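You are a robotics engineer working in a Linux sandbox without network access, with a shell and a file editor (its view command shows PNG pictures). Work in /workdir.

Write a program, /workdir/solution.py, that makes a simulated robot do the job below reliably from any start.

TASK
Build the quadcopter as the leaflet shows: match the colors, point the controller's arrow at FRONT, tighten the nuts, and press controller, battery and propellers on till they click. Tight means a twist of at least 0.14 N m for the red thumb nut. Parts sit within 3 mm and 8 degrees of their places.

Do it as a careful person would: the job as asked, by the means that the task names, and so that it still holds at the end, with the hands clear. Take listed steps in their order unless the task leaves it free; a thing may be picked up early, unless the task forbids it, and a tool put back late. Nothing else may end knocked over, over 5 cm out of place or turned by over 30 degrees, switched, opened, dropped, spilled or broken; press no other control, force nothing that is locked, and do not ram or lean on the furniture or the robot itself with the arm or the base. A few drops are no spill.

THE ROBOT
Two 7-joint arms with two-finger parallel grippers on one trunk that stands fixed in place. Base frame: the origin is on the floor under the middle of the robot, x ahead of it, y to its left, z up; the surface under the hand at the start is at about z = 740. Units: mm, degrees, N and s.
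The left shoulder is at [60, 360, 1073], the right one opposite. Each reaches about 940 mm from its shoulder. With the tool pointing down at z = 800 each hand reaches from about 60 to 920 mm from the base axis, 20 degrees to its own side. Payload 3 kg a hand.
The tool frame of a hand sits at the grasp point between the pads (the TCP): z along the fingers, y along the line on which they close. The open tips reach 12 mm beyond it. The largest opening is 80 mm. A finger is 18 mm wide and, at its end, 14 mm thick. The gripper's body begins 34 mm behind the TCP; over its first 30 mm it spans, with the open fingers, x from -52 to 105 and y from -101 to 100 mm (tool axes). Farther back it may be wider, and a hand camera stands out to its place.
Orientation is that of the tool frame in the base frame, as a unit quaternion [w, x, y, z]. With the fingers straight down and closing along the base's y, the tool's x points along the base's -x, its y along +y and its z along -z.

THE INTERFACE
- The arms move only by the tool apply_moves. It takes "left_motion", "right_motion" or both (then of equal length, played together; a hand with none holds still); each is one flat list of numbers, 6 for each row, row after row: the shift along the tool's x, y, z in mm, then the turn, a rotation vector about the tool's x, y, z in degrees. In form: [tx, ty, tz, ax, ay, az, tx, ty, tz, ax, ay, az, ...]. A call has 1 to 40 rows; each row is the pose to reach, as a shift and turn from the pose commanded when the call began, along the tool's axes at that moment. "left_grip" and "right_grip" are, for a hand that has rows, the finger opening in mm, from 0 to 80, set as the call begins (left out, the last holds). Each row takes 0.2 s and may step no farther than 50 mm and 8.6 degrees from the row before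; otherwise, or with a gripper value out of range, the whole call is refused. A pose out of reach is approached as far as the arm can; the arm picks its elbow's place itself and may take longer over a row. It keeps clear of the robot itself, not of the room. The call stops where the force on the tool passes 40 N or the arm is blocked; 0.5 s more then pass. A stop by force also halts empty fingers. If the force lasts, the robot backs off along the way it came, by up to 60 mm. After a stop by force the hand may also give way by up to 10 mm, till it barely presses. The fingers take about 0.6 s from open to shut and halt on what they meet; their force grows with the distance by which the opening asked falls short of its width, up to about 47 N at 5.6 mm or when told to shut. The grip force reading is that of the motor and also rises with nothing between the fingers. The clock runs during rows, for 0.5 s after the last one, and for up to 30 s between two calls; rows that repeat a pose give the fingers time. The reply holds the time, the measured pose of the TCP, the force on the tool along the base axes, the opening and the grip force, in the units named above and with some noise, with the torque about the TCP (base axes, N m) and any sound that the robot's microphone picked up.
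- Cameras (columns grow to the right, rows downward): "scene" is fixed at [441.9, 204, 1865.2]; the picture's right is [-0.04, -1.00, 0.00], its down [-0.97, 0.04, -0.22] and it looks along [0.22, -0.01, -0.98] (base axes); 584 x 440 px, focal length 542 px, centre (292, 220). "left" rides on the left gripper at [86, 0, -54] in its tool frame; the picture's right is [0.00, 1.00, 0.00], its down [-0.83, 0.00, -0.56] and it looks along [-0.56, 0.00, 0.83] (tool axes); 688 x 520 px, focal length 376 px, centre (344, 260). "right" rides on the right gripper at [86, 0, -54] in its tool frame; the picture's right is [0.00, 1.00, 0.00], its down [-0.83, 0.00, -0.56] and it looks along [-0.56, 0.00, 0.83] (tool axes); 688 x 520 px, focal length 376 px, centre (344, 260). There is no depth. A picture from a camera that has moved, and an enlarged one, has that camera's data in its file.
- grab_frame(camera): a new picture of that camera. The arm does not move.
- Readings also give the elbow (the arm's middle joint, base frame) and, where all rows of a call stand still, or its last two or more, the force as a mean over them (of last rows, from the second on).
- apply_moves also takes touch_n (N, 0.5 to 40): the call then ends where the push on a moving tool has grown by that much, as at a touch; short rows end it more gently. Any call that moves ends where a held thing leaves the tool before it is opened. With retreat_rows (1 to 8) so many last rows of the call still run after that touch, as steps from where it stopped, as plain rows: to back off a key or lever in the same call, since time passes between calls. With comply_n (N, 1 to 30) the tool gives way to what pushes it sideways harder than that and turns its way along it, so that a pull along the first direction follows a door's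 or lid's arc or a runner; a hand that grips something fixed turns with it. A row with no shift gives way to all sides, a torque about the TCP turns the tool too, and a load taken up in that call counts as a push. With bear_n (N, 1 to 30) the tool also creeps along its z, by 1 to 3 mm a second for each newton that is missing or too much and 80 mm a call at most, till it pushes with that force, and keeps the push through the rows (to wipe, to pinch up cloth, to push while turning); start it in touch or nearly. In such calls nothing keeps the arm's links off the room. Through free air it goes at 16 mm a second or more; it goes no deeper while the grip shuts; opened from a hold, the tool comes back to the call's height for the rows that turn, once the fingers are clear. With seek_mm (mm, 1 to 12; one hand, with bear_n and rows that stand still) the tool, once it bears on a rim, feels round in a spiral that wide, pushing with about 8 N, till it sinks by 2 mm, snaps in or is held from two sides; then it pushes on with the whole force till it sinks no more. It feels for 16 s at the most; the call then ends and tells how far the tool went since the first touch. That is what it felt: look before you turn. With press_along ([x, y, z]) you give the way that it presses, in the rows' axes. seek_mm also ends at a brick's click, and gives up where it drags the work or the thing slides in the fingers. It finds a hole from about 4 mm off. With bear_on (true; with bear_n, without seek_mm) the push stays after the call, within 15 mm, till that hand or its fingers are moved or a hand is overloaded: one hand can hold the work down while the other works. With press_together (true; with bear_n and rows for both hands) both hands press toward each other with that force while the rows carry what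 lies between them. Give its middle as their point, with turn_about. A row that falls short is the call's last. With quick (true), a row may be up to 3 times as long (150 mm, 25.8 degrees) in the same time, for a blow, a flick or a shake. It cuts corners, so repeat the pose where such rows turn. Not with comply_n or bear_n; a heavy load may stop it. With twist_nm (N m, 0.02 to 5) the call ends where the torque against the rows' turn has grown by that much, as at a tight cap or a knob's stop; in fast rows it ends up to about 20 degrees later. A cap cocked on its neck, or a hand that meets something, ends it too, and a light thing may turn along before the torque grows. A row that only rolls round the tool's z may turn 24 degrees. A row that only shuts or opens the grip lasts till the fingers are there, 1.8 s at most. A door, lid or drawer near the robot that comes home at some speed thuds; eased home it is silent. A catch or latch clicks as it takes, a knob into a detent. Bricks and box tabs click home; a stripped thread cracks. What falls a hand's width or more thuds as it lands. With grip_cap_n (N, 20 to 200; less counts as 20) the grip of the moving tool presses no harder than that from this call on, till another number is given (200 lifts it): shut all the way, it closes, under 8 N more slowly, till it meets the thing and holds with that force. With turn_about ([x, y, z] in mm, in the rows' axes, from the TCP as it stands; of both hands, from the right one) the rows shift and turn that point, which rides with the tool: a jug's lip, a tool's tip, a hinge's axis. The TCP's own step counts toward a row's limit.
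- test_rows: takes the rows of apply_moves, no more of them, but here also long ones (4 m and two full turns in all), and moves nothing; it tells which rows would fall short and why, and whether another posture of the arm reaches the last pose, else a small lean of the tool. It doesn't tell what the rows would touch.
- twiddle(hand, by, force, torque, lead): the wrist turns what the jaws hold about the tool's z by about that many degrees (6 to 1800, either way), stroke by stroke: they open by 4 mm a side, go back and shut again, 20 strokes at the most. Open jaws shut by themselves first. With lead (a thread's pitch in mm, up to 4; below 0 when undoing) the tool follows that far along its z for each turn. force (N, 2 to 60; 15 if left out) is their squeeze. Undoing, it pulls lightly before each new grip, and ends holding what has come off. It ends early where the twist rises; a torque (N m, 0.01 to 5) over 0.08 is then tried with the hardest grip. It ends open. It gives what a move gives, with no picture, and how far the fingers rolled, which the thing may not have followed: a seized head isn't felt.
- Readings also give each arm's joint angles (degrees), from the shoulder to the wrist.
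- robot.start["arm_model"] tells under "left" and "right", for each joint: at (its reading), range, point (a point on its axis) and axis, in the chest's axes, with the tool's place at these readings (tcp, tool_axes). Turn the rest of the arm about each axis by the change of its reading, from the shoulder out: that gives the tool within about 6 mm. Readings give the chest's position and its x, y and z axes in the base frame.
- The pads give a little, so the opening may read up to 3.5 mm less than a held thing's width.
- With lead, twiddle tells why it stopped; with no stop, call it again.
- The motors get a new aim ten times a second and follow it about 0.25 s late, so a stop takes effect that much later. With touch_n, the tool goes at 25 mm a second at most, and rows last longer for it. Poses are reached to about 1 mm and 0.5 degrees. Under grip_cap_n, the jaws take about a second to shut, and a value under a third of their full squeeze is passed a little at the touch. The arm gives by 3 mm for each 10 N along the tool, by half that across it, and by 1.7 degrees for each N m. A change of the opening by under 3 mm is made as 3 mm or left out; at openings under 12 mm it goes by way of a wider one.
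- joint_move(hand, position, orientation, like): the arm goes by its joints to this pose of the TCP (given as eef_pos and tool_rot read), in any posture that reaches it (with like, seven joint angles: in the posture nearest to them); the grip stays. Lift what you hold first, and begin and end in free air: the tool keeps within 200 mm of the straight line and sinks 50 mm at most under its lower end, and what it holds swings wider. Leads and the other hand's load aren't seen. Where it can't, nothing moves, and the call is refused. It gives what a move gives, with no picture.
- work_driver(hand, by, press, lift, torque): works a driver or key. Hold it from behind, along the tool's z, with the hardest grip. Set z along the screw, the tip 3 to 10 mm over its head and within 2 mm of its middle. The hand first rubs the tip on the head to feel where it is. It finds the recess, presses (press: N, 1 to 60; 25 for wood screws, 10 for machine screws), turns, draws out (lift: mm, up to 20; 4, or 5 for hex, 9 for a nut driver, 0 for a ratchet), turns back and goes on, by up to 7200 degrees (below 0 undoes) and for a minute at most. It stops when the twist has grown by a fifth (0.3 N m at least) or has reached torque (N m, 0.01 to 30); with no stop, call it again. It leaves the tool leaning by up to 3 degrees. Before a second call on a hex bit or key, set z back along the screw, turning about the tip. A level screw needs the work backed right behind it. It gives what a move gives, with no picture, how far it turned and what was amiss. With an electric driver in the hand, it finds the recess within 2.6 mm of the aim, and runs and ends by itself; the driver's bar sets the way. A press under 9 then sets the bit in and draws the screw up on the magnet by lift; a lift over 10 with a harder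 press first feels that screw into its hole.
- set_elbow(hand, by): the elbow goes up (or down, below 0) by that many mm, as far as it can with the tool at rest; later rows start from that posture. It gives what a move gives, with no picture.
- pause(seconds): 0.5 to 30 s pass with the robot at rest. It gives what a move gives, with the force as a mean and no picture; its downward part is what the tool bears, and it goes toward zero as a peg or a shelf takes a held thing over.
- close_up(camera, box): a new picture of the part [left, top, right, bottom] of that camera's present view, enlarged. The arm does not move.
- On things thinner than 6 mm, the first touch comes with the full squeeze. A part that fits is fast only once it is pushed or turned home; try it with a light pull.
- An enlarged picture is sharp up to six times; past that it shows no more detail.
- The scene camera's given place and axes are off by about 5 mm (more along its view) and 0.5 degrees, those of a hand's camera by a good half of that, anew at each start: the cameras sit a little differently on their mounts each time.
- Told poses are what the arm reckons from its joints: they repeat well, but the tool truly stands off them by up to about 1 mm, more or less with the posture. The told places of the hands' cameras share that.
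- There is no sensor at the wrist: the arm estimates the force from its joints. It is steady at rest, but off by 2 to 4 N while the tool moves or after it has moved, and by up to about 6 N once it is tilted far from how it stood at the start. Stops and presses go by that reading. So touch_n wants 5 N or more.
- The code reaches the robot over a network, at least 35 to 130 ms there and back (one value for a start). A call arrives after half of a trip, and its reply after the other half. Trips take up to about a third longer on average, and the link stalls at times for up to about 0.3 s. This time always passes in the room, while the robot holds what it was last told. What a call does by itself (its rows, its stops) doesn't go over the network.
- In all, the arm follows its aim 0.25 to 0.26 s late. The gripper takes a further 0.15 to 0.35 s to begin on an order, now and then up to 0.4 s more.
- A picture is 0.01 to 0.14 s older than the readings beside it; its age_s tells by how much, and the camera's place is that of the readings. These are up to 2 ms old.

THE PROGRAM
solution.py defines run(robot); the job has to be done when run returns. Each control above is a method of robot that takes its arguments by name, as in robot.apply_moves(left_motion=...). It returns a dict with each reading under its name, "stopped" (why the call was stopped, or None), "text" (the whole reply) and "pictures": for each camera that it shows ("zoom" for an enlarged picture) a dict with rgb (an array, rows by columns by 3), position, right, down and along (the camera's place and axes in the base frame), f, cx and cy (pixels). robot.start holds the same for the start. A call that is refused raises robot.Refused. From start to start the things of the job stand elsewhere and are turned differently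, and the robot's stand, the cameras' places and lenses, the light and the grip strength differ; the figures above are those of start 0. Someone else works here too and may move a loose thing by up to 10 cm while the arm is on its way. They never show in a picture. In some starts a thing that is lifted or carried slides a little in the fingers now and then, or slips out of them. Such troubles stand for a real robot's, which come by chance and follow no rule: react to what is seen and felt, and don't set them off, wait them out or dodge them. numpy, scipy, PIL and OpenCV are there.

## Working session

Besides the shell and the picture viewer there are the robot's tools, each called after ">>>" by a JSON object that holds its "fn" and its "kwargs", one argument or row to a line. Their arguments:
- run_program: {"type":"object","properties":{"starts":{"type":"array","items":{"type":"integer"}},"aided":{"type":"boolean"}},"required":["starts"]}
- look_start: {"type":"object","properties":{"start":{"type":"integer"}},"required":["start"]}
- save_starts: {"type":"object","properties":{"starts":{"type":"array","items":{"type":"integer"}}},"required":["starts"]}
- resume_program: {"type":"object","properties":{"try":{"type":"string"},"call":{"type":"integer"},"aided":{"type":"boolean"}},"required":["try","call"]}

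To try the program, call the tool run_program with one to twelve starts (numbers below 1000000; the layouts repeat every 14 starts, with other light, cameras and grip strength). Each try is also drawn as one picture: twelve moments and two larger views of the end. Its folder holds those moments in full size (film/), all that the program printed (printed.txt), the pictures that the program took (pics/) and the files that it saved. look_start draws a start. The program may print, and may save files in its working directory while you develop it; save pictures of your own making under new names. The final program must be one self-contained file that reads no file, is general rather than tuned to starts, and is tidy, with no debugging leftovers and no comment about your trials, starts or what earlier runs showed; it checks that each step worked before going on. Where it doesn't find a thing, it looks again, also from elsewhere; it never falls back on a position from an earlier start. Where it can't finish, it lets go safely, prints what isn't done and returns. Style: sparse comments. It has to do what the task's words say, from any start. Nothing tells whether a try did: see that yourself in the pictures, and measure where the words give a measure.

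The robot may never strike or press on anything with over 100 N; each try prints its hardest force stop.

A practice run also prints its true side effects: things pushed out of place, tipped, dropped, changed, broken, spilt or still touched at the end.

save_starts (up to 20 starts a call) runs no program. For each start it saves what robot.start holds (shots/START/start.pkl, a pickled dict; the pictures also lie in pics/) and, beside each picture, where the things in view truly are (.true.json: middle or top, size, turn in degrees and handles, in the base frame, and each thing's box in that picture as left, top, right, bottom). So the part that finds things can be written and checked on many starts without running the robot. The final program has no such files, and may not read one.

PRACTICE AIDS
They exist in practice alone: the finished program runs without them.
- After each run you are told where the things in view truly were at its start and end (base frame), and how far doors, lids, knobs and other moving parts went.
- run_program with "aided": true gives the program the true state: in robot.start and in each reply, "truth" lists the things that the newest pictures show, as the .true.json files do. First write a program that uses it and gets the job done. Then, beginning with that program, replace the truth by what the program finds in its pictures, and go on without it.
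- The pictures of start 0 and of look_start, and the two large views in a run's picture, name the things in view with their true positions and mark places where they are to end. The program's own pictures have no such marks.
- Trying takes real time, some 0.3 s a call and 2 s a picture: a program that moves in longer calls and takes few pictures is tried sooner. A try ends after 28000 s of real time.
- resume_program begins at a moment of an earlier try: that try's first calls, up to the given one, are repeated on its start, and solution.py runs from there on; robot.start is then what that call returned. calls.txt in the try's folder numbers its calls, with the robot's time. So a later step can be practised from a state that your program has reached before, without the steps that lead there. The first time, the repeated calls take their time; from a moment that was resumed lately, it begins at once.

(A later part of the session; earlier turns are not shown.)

```bash
cd /workdir && cat src/e_detect.py
```

```text
def find_mount(views, width):
    """The camera's pose in the tool frame, from views of its own fingers."""
    for view in views:
        view.T, view.blockers = NOMINAL_MOUNT, []
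    fingers = Body(finger_lines(width), np.eye(4))
    freedom = Freedom([3, 3, 6, 0.25, 0.25, 0.25], [(view, NOMINAL_MOUNT) for view in views])
    for reach in (12, 3):
        contours = fit([fingers], views, [freedom], reach=reach)
    return views[0].T, agreement(contours)


def find_tint(views):
    """Gains that turn the commonest pale colour, the table's, into grey."""
    rgb = np.concatenate([cv2.blur(view.rgb, (3, 3))[::3, ::3].reshape(-1, 3) for view in views])
    rgb = rgb[rgb.min(1) > 60]
    chroma = np.log(rgb[:, 1:2] / rgb)
    middle = np.zeros(3)
    for radius in (0.3, 0.2, 0.1, 0.06, 0.04):
        middle = np.median(chroma[np.abs(chroma - middle).max(1) < radius], axis=0)
    return np.exp(middle)


def loosen(body, shift, lean, yaw=None, rise=None):
    """The freedom of a body about its middle, in base axes."""
    return Freedom([shift, shift, shift if rise is None else rise, lean, lean, lean if yaw is None else yaw],
                   [(body, pose(body.middle))])


def nearest(views, P, count=3):
    """Views from different places that show a point largest."""
    shown = [v for v in views if v.pick(~v.blocked, P)]
    shown.sort(key=lambda v: np.linalg.norm(P - v.eye) ** 2 / v.f * (3 - 2 * v.inside(v.project(P), 40)))
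    return [v for i, v in enumerate(shown) if all(np.linalg.norm(v.eye - w.eye) > 10 for w in shown[:i])][:count]


class Finder:
    """Finds parts as patches of their colours in several views, leaving out what is known already."""

    def __init__(self, views, table, known):
        self.views, self.table, self.known, self.doubts = views, table, [], {}
        self.taken = {view: view.blocked.copy() for view in views}
        self.rng = np.random.default_rng(0)
        for body in known:
            self.accept(body)

    def accept(self, body):
        self.known.append(body)
        for view in self.views:
            self.taken[view] |= view.cover([(body.shape, body.T)], 2)

    def seeds(self, kind):
        """Views with the pixels of patches that may be such a part, the nearest first."""
        area = np.sum(kind.shape.skin[2] == kind.colour) * 10
        least, most = {DECK: (1000, 20000), SPACER: (40, 800)}.get(kind, (0.04 * area, 1.5 * area))
        seeds = []
        for view in self.views:
            mask = (view.map(kind.colour) > 0.5) & ~self.taken[view]
            if kind.colour == METAL:
                mask = cv2.morphologyEx(mask.astype(np.uint8), cv2.MORPH_OPEN, view.square(4.5))
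            labels, _ = ndimage.label(mask)
            for i, box in enumerate(ndimage.find_objects(labels)):
                uv = np.argwhere(labels[box] == i + 1)[:, ::-1] + [box[1].start, box[0].start]
                P = view.ground(uv.mean(0), self.table.z + 15)
                far = np.linalg.norm(P - view.eye) / view.f
                compact = np.ptp(uv, axis=0).max() * far < 2 * np.ptp(kind.shape.corners, axis=0).max()
                if least < len(uv) * far ** 2 < most and compact and self.table.depth(P) > (0 if kind is SPACER else -40):
                    seeds.append((far * (2 - view.inside(uv, 3).all()), view, uv, P))
        return [seed[1:] for seed in sorted(seeds, key=lambda seed: seed[0])]

    def gain(self, view, colour):
        like = view.map(colour) if colour == METAL else cv2.dilate(view.map(colour), view.square(1.5))
        return cv2.GaussianBlur(np.where(self.taken[view], -0.05, like - 0.4).astype(np.float32), (0, 0), 1)

    def scorer(self, shape, views):
        """A function that tells how much of the right colours poses cover."""
        P, normal, colour = (a[:220] for a in shape.skin)
        colour = np.where(np.isin(colour, (BLACK, GREY, HOLE)), METAL, colour)
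        colours, layer = np.unique(colour, return_inverse=True)
        gains = [np.array([self.gain(view, c) for c in colours]) for view in views]

        def score(R, t):
            points, normals, total = P @ R.transpose(0, 2, 1) + t[:, None], normal @ R.transpose(0, 2, 1), 0
            for view, gain in zip(views, gains):
                uv = view.project(points)
                i = np.clip(np.rint(uv), 0, view.size - 1).astype(int)
                facing = np.maximum((normals * unit(view.eye - t)[:, None]).sum(-1), 0)
                total += (gain[layer, i[..., 1], i[..., 0]] * facing * view.inside(uv)).mean(1) / len(views)
            low = points[..., 2].min(1) - self.table.z
            return total - 0.003 * np.maximum(-2 - low, 0) - 0.0003 * np.maximum(low - 12, 0)
        return score

    def guesses(self, kind, view, uv, views):
        """The best poses of different attitudes for a patch."""
        rng, score, n = self.rng, self.scorer(kind.shape, views), 1500
        rest = rng.integers(len(kind.rests), size=n)
        R = Rotation.from_rotvec(rng.uniform(0, 2 * np.pi, (n, 1)) * Z).as_matrix() @ np.array(kind.rests)[rest]
        P, _, colour = kind.shape.skin
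        P = P[(colour == kind.colour) | (kind.colour == METAL)]
        anchor = np.where(rng.random((n, 1)) < 0.5, P[rng.integers(len(P), size=n)], P.mean(0))
        pixel = np.where(np.all(anchor == P.mean(0), 1)[:, None], uv.mean(0), uv[rng.integers(len(uv), size=n)])
        anchor = np.einsum("nij,nj->ni", R, anchor)
        z = self.table.z + rng.choice([0, 8, 24], n, p=[0.45, 0.45, 0.1]) - (R[:, 2] @ kind.shape.corners.T).min(1)
        t = view.ground(pixel, (z + anchor[:, 2])[:, None]) - anchor
        first, found = score(R, t), []
        stride = min(5, np.ptp(kind.shape.corners, axis=0).max() / 6)
        for _ in range(8):
            k = first.argmax()
            group = np.flatnonzero(alike(kind, R, R[k]) & ((rest == 0) == (rest[k] == 0)) & (first > -1))
            if not len(group):
                break
            top = group[np.argsort(-first[group])[:8]]
            first[group] = -1
            Rk, tk, lean = R[top], t[top], np.radians(kind.wobble) * (rest[k] > 0)
            for spread in (1, 0.8, 0.6, 0.4, 0.3, 0.2):
                i = rng.integers(len(Rk), size=100)
                spin = Rotation.from_rotvec(rng.normal(size=(100, 3)) * spread * [lean, lean, 0.15]).as_matrix()
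                arm = Rk[i] @ P.mean(0)
                shift = rng.normal(size=(100, 3)) * spread * stride + arm - np.einsum("nij,nj->ni", spin, arm)
                Rk, tk = np.r_[Rk, spin @ Rk[i]], np.r_[tk, tk[i] + shift]
                value = score(Rk, tk)
                top = np.argsort(-value)[:8]
                Rk, tk = Rk[top], tk[top]
            found.append((value.max(), pose(tk[0], Rk[0])))
        best = max(value for value, _ in found)
        return [T for value, T in found if value > max(0.015, 0.6 * best)]

    def near(self, body):
        return [b for b in self.known if np.linalg.norm(b.middle - body.middle) < 130]

    def find(self, kind, count):
        found, doubtful, tried = [], [], []
        for view, uv, P in self.seeds(kind):
            if len(found) == count:
                break
            if self.taken[view][uv[:, 1], uv[:, 0]].mean() > 0.5 or sum(np.linalg.norm(P - Q) < 12 for Q in tried) > 1:
                continue
            tried.append(P)
            views = nearest(self.views, P)
            bodies = [Body(kind.shape, T, kind) for T in (self.guesses(kind, view, uv, views) if views else [])]
            if bodies:
                best = max(bodies, key=lambda b: refine(b, views, self.near(b), self.table))
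                best = best_turn(best, views, self.near(best), self.table)
                note('   ', kind.name, best.middle.round(), [(round(tilt(b.T)), round(float(b.quality), 2)) for b in bodies + [best]])
                (found if best.quality > SURE[kind is SPACER] else doubtful).append(best)
                if best in found:
                    self.accept(best)
        doubtful.sort(key=lambda b: -b.quality)
        self.doubts[kind] = [body.middle for body in doubtful] + tried if len(found) < count else []
        for body in doubtful:
            apart = not any(b.shape.encloses(apply(inverse(b.T), body.cloud[::4]), 1).mean() > 0.15 for b in self.near(body))
            if len(found) < count and body.quality > LIKELY[kind is SPACER] and apart:
                found.append(body)
                self.accept(body)
        return found


def alike(kind, R, R0):
    """Whether orientations are much the same for this kind of part."""
    up, ahead = R[:, :, 2] @ R0[:, 2], R[:, :, 0] @ R0[:, 0]
    up, ahead = np.abs(up) if kind is SPACER else up, np.abs(ahead) if kind.period == 180 else ahead
    return (up > 0.85) & ((ahead > 0.85) | (kind.period < 90))


def best_turn(body, views, others, table):
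    """Square parts look much alike after quarter turns: the turn that fits best."""
    choices = [(body.shape, a) for a in {CONTROLLER: (90, 180, 270), DECK: (90,), PLATE: (180,)}.get(body.kind, ())]
    if body.kind is PLATE:
        mirrored = plate_shape(*body.shape.patches[::-1])
        choices += [(mirrored, 90), (mirrored, 270)]
    twins = [Body(shape, body.T @ flat(yaw=a), body.kind) for shape, a in choices]
    for twin in twins:
        refine(twin, views, others, table, 3)
    return max([body] + twins, key=lambda b: b.quality + 0.2 * colour_match(b, views, others, [WHITE]))


SURE, LIKELY = (0.62, 0.72), (0.42, 0.55)


def refine(body, views, others, table, reach=6.0):
    """Fits a loose part as it rests on the table or a board, and rates the fit."""
    upright, resting = tilt(body.T) < 0.5, False
    places = [view.T for view in views]
    for share in (1, 0.35):
        shift, lean = share * reach / 2, share * reach * 1.3
        if share < 1:
            gap = table.gap(body)
            sight = unit(np.mean([view.eye for view in views], axis=0) - body.middle)
            resting = abs(gap) < 5 + 5 * upright
            body.T = shifted(body.T, -gap * resting * sight / max(sight[2], 0.5))
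        freedoms = [loosen(body, shift, 0.05 if upright else lean * body.kind.wobble / 6, lean, 0.4 if resting else shift)]
        freedoms += [Freedom([0.5, 0.5, 0, 0, 0, 0], [(view, view.T)]) for view in views[1:] if share < 1]
        contours = fit([body], views, freedoms, others, max(reach * share, 2.1))
    match = colour_match(body, views, others, [METAL] if body.kind is SPACER else range(ORANGE, BLACK))
    for view, T in zip(views, places):
        view.T = T
    body.quality = agreement(contours) * np.sqrt(match) + 0.05 * upright - 0.05 * (not resting)
    return body.quality


def colour_match(body, views, others, colours):
    """The share of a body's visible coloured surface that shows its colour."""
    P, normal, colour = (a[np.isin(body.shape.skin[2], colours)][:400] for a in body.shape.skin)
    P, normal = apply(body.T, P), normal @ body.T[:3, :3].T
    scene, match, total = [(b.shape, b.T) for b in [body] + others], 1e-6, 1e-6
    for view in views:
        rays, span = unit(P - view.eye), np.linalg.norm(P - view.eye, axis=1)
        seen = view.inside(view.project(P)) & (cast(view.eye, rays, scene + view.blockers)[0] > span - 0.5)
        weight = seen * np.maximum(-(rays * normal).sum(1), 0)
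        for c in set(colour[seen]):
            match += view.pick(view.map(c), P) @ (weight * (colour == c))
            total += weight[colour == c].sum()
    return match / total


class Table:
    """The table's outline, the boards on it and the heights of whatever else stands there."""

    CELL, ORIGIN, CELLS = 3.0, np.array([400.0, -840.0]), (260, 600)

    def __init__(self, views, z):
        self.z = z
        self.xy = (self.ORIGIN + self.CELL * grid(*map(np.arange, self.CELLS))).reshape(*self.CELLS, 2)
        bare, wood = self.votes(views, TABLE, 0) > 0.4, self.votes(views, WOOD, 8) > 0.5
        labels, _ = ndimage.label(ndimage.binary_opening(bare, np.ones((5, 5))))
        sizes = np.bincount(labels.ravel())
        hull = cv2.convexHull(np.argwhere((labels > 0) & (sizes[labels] > 4000))[:, ::-1].astype(np.int32))
        top = cv2.fillConvexPoly(np.zeros(self.CELLS, np.uint8), hull, 1) > 0
        self.inset = (ndimage.distance_transform_edt(top) - ndimage.distance_transform_edt(~top)) * self.CELL
        self.boards = []
        labels, _ = ndimage.label(ndimage.binary_closing(ndimage.binary_opening(wood & top, np.ones((3, 3))), np.ones((9, 9))))
        for i in np.flatnonzero(np.bincount(labels.ravel())[1:] > 3000) + 1:
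            centre, _, yaw = cv2.minAreaRect(self.xy[labels == i].astype(np.float32))
            self.boards.append(self.board(views, flat(*centre, z, wrap(yaw, 90))))
        self.heights = np.full(self.CELLS, z)

    def votes(self, views, colour, height):
        P = np.dstack([self.xy, np.full(self.CELLS, self.z + height)])
        seen = sum(v.pick(~v.blocked, P) * 1.0 for v in views)
        return sum(v.pick(v.map(colour) * ~v.blocked, P) for v in views) / np.maximum(seen, 1)

    @staticmethod
    def board(views, T):
        board = Body(board_shape(True), T)
        views = nearest(views, T[:3, 3])
        for reach in (8, 3):
            contours = fit([board], views, [loosen(board, reach / 2, 0.1, reach / 4, 0.5)], reach=reach)
        rail = np.concatenate([c.agree[c.P[:, 2] > T[2, 3] + 28] for c in contours])
        board.shape = board_shape(rail.mean() > 0.65)
        return board

    def calibrate(self, views):
        """Finds the table's height and the cameras' small turns on their mounts from the boards' edges."""
        hands = {view.hand: Freedom([0.3] * 6, [(v, v.tool) for v in views if v.hand is view.hand]) for view in views}
        level = Freedom([0, 0, 3, 0, 0, 0], [(board, np.eye(4)) for board in self.boards])
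        for reach in (5, 2) * bool(self.boards):
            fit(self.boards, views, [level, *hands.values()] + [loosen(b, 2, 0.02, 0.5, 0.1) for b in self.boards], reach=reach)
            self.z = np.mean([board.T[2, 3] for board in self.boards])
        for hand, freedom in hands.items():
            hand.mount = twist(freedom.total) @ hand.mount

    def chart(self, views, parts):
        """Whatever is neither table, board nor part counts as a steep hill, as far as no view looks past it."""
        known = [(body.shape, body.T) for body in parts + self.boards]
        P = np.dstack([self.xy, np.full(self.CELLS, self.z)])
        plain = [(np.ptp(np.log(cv2.GaussianBlur(v.rgb, (0, 0), 2) + 10), axis=2) < 0.055) & ~v.blocked for v in views]
        untold = [~(view.cover(known, 6) | view.blocked) for view in views]
        seen = sum(view.pick(mask, P) * 1.0 for view, mask in zip(views, untold))
        bare = sum(view.pick(mask & grey, P) * 1.0 for view, mask, grey in zip(views, untold, plain))
        hidden = ~np.any([view.inside(view.project(P)) for view in views], axis=0) & (self.xy[..., 0] > 900)
        odd = ndimage.binary_opening((self.inset > 6) & (bare < 0.4 * seen) | hidden, np.ones((4, 4)))
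        odd = ndimage.binary_closing(np.pad(odd, 9, "edge"), np.ones((9, 9)))[9:-9, 9:-9]
        hill = np.minimum(3 * self.CELL * ndimage.distance_transform_edt(odd), 260)
        for height in range(250, 0, -10):
            clear = sum(view.pick(grey, P[odd] + height * Z) * 1 for view, grey in zip(views, plain)) > 1
            hill[odd] = np.where(clear, np.minimum(hill[odd], height), hill[odd])
        self.heights = self.z + ndimage.grey_closing(hill, 5)

    def floor(self, P, grow=0.0):
        """The height of the table or the board under points."""
        height = np.full(P.shape[:-1], self.z)
        for board in self.boards:
            height[np.abs(apply(inverse(board.T), P)[..., :2]).max(-1) < 129.4 + grow] = self.z + 8
        return height

    def gap(self, body):
        """How far a body floats over the table and the boards."""
        P = body.cloud
        return min((P[:, 2] - self.floor(P, -2)).min(), (P[:, 2] - self.floor(P, 2)).min(), key=abs)

    def cell(self, P):
        i = np.clip(np.rint((P[..., :2] - self.ORIGIN) / self.CELL), 0, np.subtract(self.CELLS, 1)).astype(int)
        return i[..., 0], i[..., 1]

    def depth(self, P):
        """How far points lie inside the table's outline."""
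        return self.inset[self.cell(P)]
```

```bash
cd /workdir && cat src/f_robot.py src/g_plan.py
```

```text
DOWN = np.diag([-1.0, 1, -1])


class Trouble(Exception):
    pass


def across(v, axis):
    return unit(v - (v * axis).sum(-1, keepdims=True) * axis)


def between(a, b):
    return np.degrees(np.arccos(np.clip((a * b).sum(-1), -1, 1)))


def leaning(R):
    """Splits a tool's orientation into the lean of its fingers, as a rotation vector, and a yaw."""
    lean = unit(np.cross(-Z, R[:, 2])) * np.radians(between(-Z, R[:, 2]))
    return lean, heading(Rotation.from_rotvec(-lean).apply(-R[:, 0]))


def sweep(A, B, long_way=False, step=45.0):
    """Poses from A to B, each within a row's limits of the one before."""
    (lean0, yaw0), (lean1, yaw1) = leaning(A[:3, :3]), leaning(B[:3, :3])
    spin = wrap(yaw1 - yaw0)
    spin -= 360 * np.sign(spin) * long_way
    n = int(max(distance(A, B) / step, (abs(spin) + np.degrees(np.linalg.norm(lean1 - lean0))) / (step / 5.7))) + 1
    s = np.arange(1, n + 1)[:, None] / n
    T = np.tile(np.eye(4), (n, 1, 1))
    T[:, :3, 3] = A[:3, 3] + s * (B[:3, 3] - A[:3, 3])
    T[:, :3, :3] = (Rotation.from_rotvec(lean0 + s * (lean1 - lean0))
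                    * Rotation.from_rotvec(np.radians(yaw0 + s * spin) * Z)).as_matrix() @ DOWN
    return T


class Hand:
    def __init__(self, name, robot):
        start = robot.start
        self.name, self.robot, self.side = name, robot, 1 if name == "left" else -1
        self.shoulder = np.add(start["chest position"], start["arm_model"][name]["point"][0])
        self.lens = start["pictures"][name]
        self.mount, self.tint = NOMINAL_MOUNT, np.ones(3)
        self.other, self.load, self.hold, self.reply = None, None, None, start
        self.read(start)

    def read(self, reply):
        w, *xyz = reply[self.name + "_tool_rot"]
        self.T = pose(reply[self.name + "_eef_pos"], Rotation.from_quat([*xyz, w]).as_matrix())
        self.width, self.force = reply[self.name + "_width"], np.array(reply[self.name + "_force"])
        if self.load:
            self.load.T = self.T @ self.hold

    def call(self, control, **arguments):
        try:
            self.reply = getattr(self.robot, control)(**arguments)
        except self.robot.Refused as refusal:
            raise Trouble(f"{control} was refused: {refusal}") from refusal
        self.read(self.reply)
        self.other.read(self.reply)
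        return self.reply

    def margin(self, T):
        """How far tool poses lie within the arm's reach with the elbow up, in mm or degrees; below 0 is outside."""
        z, flange = T[..., :3, 2], T[..., :3, 3] - 207 * T[..., :3, 2] - self.shoulder
        out = across(flange - 300 * Z, z)
        for _ in range(4):
            wrist = flange - 88 * out
            span = np.linalg.norm(wrist, axis=-1, keepdims=True)
            line = wrist / span
            below = across(-Z, line)
            dip = np.arccos(np.clip((span ** 2 + 392.8 ** 2 - 326.6 ** 2) / (2 * span * 392.8), -1, 1)) + np.radians(12.1)
            forearm = line * np.cos(dip) + below * np.sin(dip)
            out = across(forearm, z)
        roll = between(unit(np.cross(forearm, z)), np.cross(line, below))
        x = T[..., :3, 0]
        spin = self.side * np.degrees(np.arctan2((np.cross(out, x) * z).sum(-1), -(out * x).sum(-1)))
        return np.min([703 - span[..., 0], span[..., 0] - 260, between(forearm, z) - 12, 125 - roll,
                       152 - np.abs(wrap(spin + 45))], axis=0)

    def route(self, start, goals, step=45.0):
        """Poses through the goals, each leg turning the way that the wrist allows."""
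        legs = []
        for goal in goals:
            short, long = sweep(start, goal, False, step), sweep(start, goal, True, step)
            stuck = self.margin(short).min() < -9 and self.margin(long).min() > self.margin(short).min() + 2
            legs.append(long if stuck else short)
            start = goal
        return np.concatenate(legs)

    def rows(self, poses):
        back = inverse(self.T)
        return {self.name + "_motion": [float(v) for T in poses for v in untwist(back @ T)]}

    def play(self, poses, grip=None, **options):
        if grip is not None:
            options[self.name + "_grip"] = float(np.clip(grip, 0, 80))
        return self.call("apply_moves", **self.rows(poses), **options)["stopped"]

    def follow(self, poses, grip=None):
        """Moves through free air."""
        poses = list(poses) + [poses[-1]]
        goal = poses[-1]
        while poses:
            n = next((i for i, T in enumerate(poses[:40]) if angle(self.T, T) > 170), 40)
            stopped = self.play(poses[:n], grip)
            if stopped:
                raise Trouble(f"the {self.name} hand was stopped: {stopped}")
            poses, grip = poses[n:], None
        if distance(self.T, goal) > 4 or angle(self.T, goal) > 2.5:
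            raise Trouble(f"the {self.name} hand fell short")

    def move(self, *goals, grip=None, step=45.0):
        self.follow(self.route(self.T, goals, step), grip)

    def feel(self, goal, way, enough, force=7.0, gently=8.0):
        """Goes along that way to the goal, or till the tool touches something twice; gives the length that is left."""
        left = (goal - self.T)[:3, 3] @ way
        for _ in range(5):
            marks = np.r_[np.arange(0, np.clip(left - 1, 1, gently), 1.6), np.arange(gently, left - 2, 5)][::-1]
            stopped = self.play([shifted(goal, -s * way) for s in marks], touch_n=force)
            before, left = left, (goal - self.T)[:3, 3] @ way
            if not stopped or left < enough or left > before - 0.7:
                break
        return left

    def back_off(self, way):
        """Draws back from a touch, after which the arm's aim may lie deeper than the tool."""
        goal = shifted(self.T, way)
        self.play(sweep(self.T, goal, step=12))
        if distance(self.T, goal) > 5:
            self.move(goal, step=12)

    def press(self, force, rows=8):
        """Pushes straight down."""
        self.play([self.T] * rows, bear_n=force, press_along=[float(v) for v in -self.T[2, :3]])

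    def grip(self, width):
        self.play([self.T], width)

    def rest(self, seconds=0.5):
        self.call("pause", seconds=seconds)

    def look(self, target=None, span=0):
        """A view from the hand's camera; with a target, enlarged to about span mm from top to bottom."""
        size, share = np.array(self.lens["rgb"].shape[1::-1]), 1.0
        if target is not None:
            c = apply(inverse(self.T @ self.mount), target)
            share = max(span * self.lens["f"] / c[2] / size[1], 1 / 6)
        if share > 0.85:
            return self.view(self.robot.grab_frame(camera=self.name)["pictures"][self.name])
        half = size * share / 2
        middle = np.clip(c[:2] / c[2] * self.lens["f"] + [self.lens["cx"], self.lens["cy"]], half, size - half)
        return self.enlarge(np.r_[middle - half, middle + half])

    def enlarge(self, box):
        return self.view(self.robot.close_up(camera=self.name, box=[int(v) for v in box])["pictures"]["zoom"])

    def view(self, picture, taken=None):
        """Makes a view of a picture that was taken here, or with the same poses as another view."""
        tool = taken.tool if taken else self.T
        blockers = taken.blockers if taken else [(gripper_shape(round(hand.width)), hand.T) for hand in (self, self.other)]
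        view = View(picture, tool @ self.mount, self.tint, blockers)
        view.hand, view.tool, view.picture = self, tool, picture
        return view

    def viewpoints(self, eye, target):
        """Tool poses that put the camera at eye, looking at target, for all turns about the line of sight."""
        along = unit(np.subtract(target, eye))
        right = across(Y + 0.01 * X + 0.02 * Z, along)
        R = np.c_[right, np.cross(along, right), along]
        return np.array([pose(eye, R @ turn(Z, a)) @ inverse(self.mount) for a in range(0, 360, 15)])
SLACK = 5.0


class Relief:
    """The height of the table and of all that stands on it, widened by several margins."""

    def __init__(self, table, bodies):
        self.table = table
        ground = np.kron(table.heights, np.ones((2, 2))).astype(np.float32)
        self.last = np.subtract(ground.shape, 1)
        drawn = np.zeros_like(ground)
        solids = [apply(body.T, corners) for body in bodies + table.boards for corners in body.shape.points]
        for P in sorted(solids, key=lambda P: P[:, 2].max()):
            cv2.fillConvexPoly(drawn, cv2.convexHull(self.cell(P)[:, ::-1].copy()), P[:, 2].max())
        disc = functools.partial(cv2.getStructuringElement, cv2.MORPH_ELLIPSE)
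        self.maps = {mm: cv2.dilate(np.maximum(ground, drawn), disc((2 * int(mm / 1.5) + 1,) * 2)) for mm in (2, 5, 9)}

    def cell(self, P):
        return np.clip((P[..., :2] - Table.ORIGIN) * (2 / Table.CELL) + 0.5, 0, self.last).astype(np.int32)

    def gaps(self, poses, points, *margins):
        """For each margin and pose, the least height of the points over the relief."""
        P = points @ poses[:, :3, :3].transpose(0, 2, 1) + poses[:, None, :3, 3]
        i = self.cell(P) @ np.int32([self.last[1] + 1, 1])
        return [(P[..., 2] - self.maps[margin].ravel()[i]).min(1) for margin in margins]

    def bears(self, shape, T):
        """Whether a part can rest there, on one level and apart from other things."""
        P = apply(T, shape.cloud[::3])
        low = P[P[:, 2] < P[:, 2].min() + 4]
        level = np.abs(self.table.floor(low, -5) - P[:, 2].min()).max() < 3 and self.table.depth(low).min() > 12
        return level and self.gaps(T[None], shape.cloud[::3], 9)[0][0] > -1.5

    def spots(self, count):
        """Free, level places within easy reach."""
        P = np.dstack([self.table.xy, self.maps[2][::2, ::2]])
        free = (np.abs(P[..., 2] - self.table.floor(P, -3)) < 1.5) & (self.table.inset > 0)
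        room = ndimage.distance_transform_edt(free) * Table.CELL
        far = np.hypot(P[..., 0] - 60, np.abs(P[..., 1]) - 360)
        merit = np.minimum(room, 80) - 0.4 * np.maximum(far - 690, 0) - 100 * (room < 22)
        for _ in range(count):
            best = P[np.unravel_index(merit.argmax(), merit.shape)]
            merit[np.linalg.norm(P - best, axis=2) < 75] = -np.inf
            yield best


def box_points(boxes, step):
    found = []
    for box in boxes:
        ends = np.reshape(box, (3, 2))
        P = grid(*(np.linspace(a, b, int(np.ceil((b - a) / step)) + 1) for a, b in ends))
        found.append(P[(P[..., None] == ends).any((1, 2))])
    return np.concatenate(found)


def jaw_boxes(width, slack=SLACK):
    """The space that the fingers sweep as they close on that width."""
    shut, wide = gripper_boxes(width)[:6], gripper_boxes(width + 2 * slack)[:6]
    return np.where(np.arange(6) % 2, np.maximum(shut, wide), np.minimum(shut, wide))


@functools.lru_cache(maxsize=None)
def jaw_points(width):
    return box_points(jaw_boxes(width), 7)


PALM_POINTS = np.r_[box_points(gripper_boxes(0)[6:-1], 17), box_points([gripper_boxes(0)[-1], (-60, 60, -60, 60, -290, -170)], 40)]


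class Handling:
    """The ways to hold a kind of part, as tool poses in its frame, and to set it down.

    A pinch is a point, the closing axis, the width, the point's best depth between the pads, a cost and whether it
    serves for mounting. Stands are attitudes in which the part rests; from a lean it falls into the first of them.
    """

    def __init__(self, kind, pinches, stands=((0, 0),), leans=(), twins=(np.eye(4),)):
        self.kind, self.pinches, self.leans, self.twins = kind, pinches, leans, np.array(twins)
        self.stands = [turn(Y, pitch) @ turn(X, roll) for roll, pitch in stands]

    def grips(self):
        found = []
        for point, axis, width, best, cost, final in self.pinches:
            boxes = np.r_[jaw_boxes(width + 1), gripper_boxes(width)[6:] + [-3, 3] * 3] + [-0.7, 0.7, 0, 0, 0, 0.7]
            first = across(0.001 * Y - Z, axis)
            for y, a, depth in itertools.product((axis, -axis), np.arange(0, 360, 7.5), {best - 3, best, min(best + 3, 10), 11}):
                z = turn(axis, a) @ first
                G = pose(point - depth * z, np.c_[np.cross(y, z), y, z])
                P = apply(inverse(G), self.kind.shape.cloud)[:, None]
                if not ((P > boxes[:, ::2]) & (P < boxes[:, 1::2])).all(2).any():
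                    found.append((G, width, cost + 0.15 * abs(depth - best) + 0.5 * max(depth - 9, 0), final))
        return [np.array(column) for column in zip(*found)]

    def rate(self, poses, hands, relief, mounting=False):
        """For each hand and grip, the least cost of holding the part in one of these poses, and that pose."""
        G, width, _, final = self.grips
        poses = np.array(poses)
        down, level = -poses[:, 2, :3] @ G[:, :3, 2].T, np.abs(poses[:, 2, :3] @ G[:, :3, 1].T)
        p, g = np.nonzero((down > (0.8 if mounting else 0.2)) & (level < 0.4) & (final | (not mounting)))
        T = poses[p] @ G[g]
        reach = np.array([np.minimum(hand.margin(T), hand.margin(T + 50 * np.outer(np.r_[Z, 0], [0, 0, 0, 1])))
                          for hand in hands])
        cost = np.where(reach > 0, 0.06 * np.maximum(15 - reach, 0), np.inf)
        cost += np.maximum(-40 - np.outer([hand.side for hand in hands], T[:, 1, 3]), 0) / 150
        cost += (between(T[:, :3, 2], -Z) / (14 if mounting else 45)) ** 2
        cost += 1.2 * mounting * (self.kind in ARMS.values()) * (G[g, 0, 0] > 0)  # the motor would block the camera
        for w in set(width):
            i = np.flatnonzero((width[g] == w) & np.isfinite(cost).any(0))
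            tight, loose = relief.gaps(T[i], jaw_points(w), 2, 5)
            cost[:, i] += np.where(tight < 0.9, np.inf, 0.5 * np.maximum(2 - tight, 0) + 0.8 * (loose < 0.9))
            i = i[tight >= 0.9]
            tight, loose = relief.gaps(T[i], PALM_POINTS, 5, 9)
            cost[:, i] += np.where(tight < 3, np.inf, 0.1 * np.clip(12 - loose, 0, 12))
        table = np.full((len(hands), len(G), len(poses)), np.inf)
        table[:, g, p] = cost
        return table.min(2), poses[table.argmin(2)]

    def alike(self, T):
        return list(T @ self.twins)

    def stops(self, hands, relief):
        """Places to set the part down on the way, rated for putting it there and for taking it again."""
        shape, found = self.kind.shape, []

        def resting(R, spot, above):
            return pose(np.r_[(spot - R @ shape.middle)[:2], spot[2] + above - (shape.corners @ R[2]).min()], R)

        for spot, (k, stand), yaw in itertools.product(relief.spots(7), enumerate(self.stands), range(0, 360, 30)):
            R = turn(Z, yaw) @ stand
            spun = len(self.twins) > 4 and k == 0
            if (yaw == 0 or not spun) and relief.bears(shape, resting(R, spot, 0)):
                take = put = self.rate(self.alike(resting(R, spot, 0)), hands, relief)
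                for lean in self.leans * (k == 0):
                    tipped = [resting(R @ S[:3, :3] @ turn(axis, lean), spot, 1)
                              for S in self.twins if S[2, 2] > 0 for axis in (X, Y, -X, -Y)]
                    cost, T = self.rate(tipped, hands, relief)
                    cost += 0.5 + lean / max(self.leans)
                    put = np.minimum(cost, put[0]), np.where((cost < put[0])[..., None, None], T, put[1])
                found.append((put[0] + 1.0 * (k > 0), put[1], take[0]))
        return [np.array(column) for column in zip(*found)]


SPINS = [flat(yaw=a) for a in range(0, 360, 15)]
HALVES = [np.eye(4), flat(yaw=180)]
ARM_PINCHES = ([((x, 0, 28), Y, 17.8, 4, cost, x > -50) for x, cost in [(-42, 0), (-30, 0.4), (-58, 0.6), (-78, 1.5)]]
               + [((x, 0, 28), Z, 7.8, 6, cost, False) for x, cost in [(-30, 0.2), (-45, 0.5), (-65, 1.2)]]
               + [((0, 0, 43), turn(Z, a) @ X, 27.6, 5, 0.3, False) for a in range(0, 180, 30)]
               + [((0, 0, 46), X, 27.6, 5, 0.9, False)])
HANDLING = {handling.kind: handling for handling in [
    Handling(PLATE, [((0, 0, 29), axis, 15.8, 9, 0, True) for axis in (X, Y)]),
    *(Handling(kind, ARM_PINCHES, [(0, -14.4), (97, -4), (-97, -4)]) for kind in ARMS.values()),
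    Handling(CONTROLLER, [((0, 0, 7.5), axis, 39.4, 7, 0, True) for axis in (X, Y)] + [((0, 0, 6), Z, 11.8, 3, 0, False)],
             [(0, 0), (90, 0), (0, 90)], [25]),
    Handling(SPACER, [((0, 0, 15), Y, 12.9, 7, 0, True), ((0, 0, 10), Y, 12.9, 7, 0.4, True)], [(0, 0), (90, 0)], [9],
             SPINS + [S @ pose((0, 0, 19.9), turn(X, 180)) for S in SPINS]),
    Handling(DECK, [((0, 0, 8), Y, 40.6, 9, 0, True)], twins=HALVES),
    Handling(NUT, [((0, 0, 15), Y, 21.5, 8, 0, True)], [(0, 0), (75, 0)], [15], SPINS),
    Handling(BATTERY, [((0, 0, 17), Y, 33.6, 6, 0, True), ((0, 0, 11.5), X, 69.5, 6, 1, False),
                       ((0, 0, 11.5), Z, 22.9, 3, 0, False)], [(0, 0), (90, 0)], [25], HALVES),
    *(Handling(kind, [((0, 0, 8), Y, 13.7, 7, 0, True), ((0, 0, 16.2), X, 13.7, 7, 1, False), ((0, 0, 8.5), Z, 16.8, 7, 1, False)],
               [(0, 0), (90, 0)], [15, 30], HALVES) for kind in PROPELLERS.values())]}


class Plan:
    """One carry: the hand takes the part, lying at start, by the grip and brings it to goal."""

    def __init__(self, part, start, hand, grip, width, goal, final, cost):
        self.part, self.start, self.hand, self.grip, self.width = part, start, hand, grip, width
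        self.goal, self.final, self.cost = goal, final, cost


def plan_carry(part, seats, hands, relief, shunned=()):
    """The first carry of the best way to bring a part to one of the seats; the relief leaves the part out."""
    handling = HANDLING[part.kind]
    G, width, effort, _ = handling.grips
    take, start = handling.rate(handling.alike(part.T), hands, relief)
    for tried in shunned:
        near = (np.linalg.norm(G[:, :3, 3] - tried.grip[:3, 3], axis=1) < 8) & (G[:, :3, :3] * tried.grip[:3, :3]).sum((1, 2)).__gt__(2.7)
        take[hands.index(tried.hand), near] += 1.0
    direct, seat = handling.rate([T for S in seats for T in handling.alike(S) if T[2, 2] > 0], hands, relief, True)
    onward, goal = direct, seat
    if np.isfinite(take).any() and (take + effort + direct).min() > 4:
        stops = handling.stops(hands, relief)
        for _ in range(3 * bool(stops)):
            put, place, again = stops
            via = put + (again + effort + onward).min((1, 2))[:, None, None] + 3
            onward = np.minimum(direct, via.min(0))
            chosen = np.take_along_axis(place, via.argmin(0)[None, ..., None, None], 0)[0]
            goal = np.where((onward < direct)[..., None, None], chosen, seat)
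    total = take + effort + onward
    h, g = np.unravel_index(total.argmin(), total.shape)
    return Plan(part, start[h, g], hands[h], G[g], width[g], goal[h, g], onward[h, g] == direct[h, g], total[h, g])


def building_sites(plate, hands, relief, bare):
    """Poses for the plate with their costs: room for the arms all round, in reach of both hands.

    The relief holds all the other parts; bare leaves out the arms, which will be gone.
    """
    table, sites = relief.table, []
    arms = np.concatenate([apply(arm_seat(a), ARMS[BLUE].shape.corners[::3]) for a in CORNERS])
    motors = np.array([arm_seat(a)[:3, 3] for a in CORNERS])
    places = [plate.T] + [flat(x, y, table.z, a) for x, y, a in grid(np.arange(600, 800, 10), np.arange(-160, 161, 16), range(0, 90, 15))]
    places = np.array(places)
    feet = motors @ places[:, :3, :3].transpose(0, 2, 1) + places[:, None, :3, 3]
    far = np.array([np.linalg.norm((feet - hand.shoulder)[..., :2], axis=2) for hand in hands])
    cost = ((np.maximum(far - 770, 0) / 60) ** 2).sum((0, 2)) + (np.maximum(far.min(0) - 790, 0) / 10).sum(1)
    cost += np.maximum(30 - table.depth(feet).min(1), 0) / 8
    clear = np.minimum(bare.gaps(places, arms, 9)[0], relief.gaps(places, plate.shape.cloud[::9], 9)[0]) > -2
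    roomy = bare.gaps(places, arms * [1.15, 1.15, 1], 9)[0] > -2
    cost += 1.0 * ~roomy + 0.7 * (relief.gaps(places, arms, 9)[0] < -2) + np.where(clear & (table.depth(feet).min(1) > 14), 0, np.inf)
    return places, cost


def arm_seat(corner):
    return flat(*around(MOTOR, corner), 0, corner)


def plan_brace(nut, arms, hands, reliefs):
    """A grip on a motor that leaves the other hand free to spin over the nut."""
    plans, top = [], nut.T[2, 3] + 45
    upright = np.array([pose(nut.T[:3, 3] + 23 * Z, turn(Z, a) @ DOWN) for a in range(0, 360, 30)])
    for arm, relief in zip(arms, reliefs):
        handling = HANDLING[arm.kind]
        G, width, effort, _ = handling.grips
        cost = handling.rate([arm.T], hands, relief)[0] + effort
        for h, g in np.argwhere(np.isfinite(cost) & (width > 25)):
            P = apply(arm.T @ G[g], PALM_POINTS)
            room = (np.linalg.norm((P - nut.T[:3, 3])[:, :2], axis=1) - np.where(P[:, 2] > top, 107, 60)).min()
            if room > 10 and hands[h].other.margin(upright).max() > 0:
                plans.append(Plan(arm, arm.T, hands[h], G[g], width[g], arm.T, False, cost[h, g] + max(50 - room, 0) / 8))
    return sorted(plans, key=lambda plan: plan.cost)
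```

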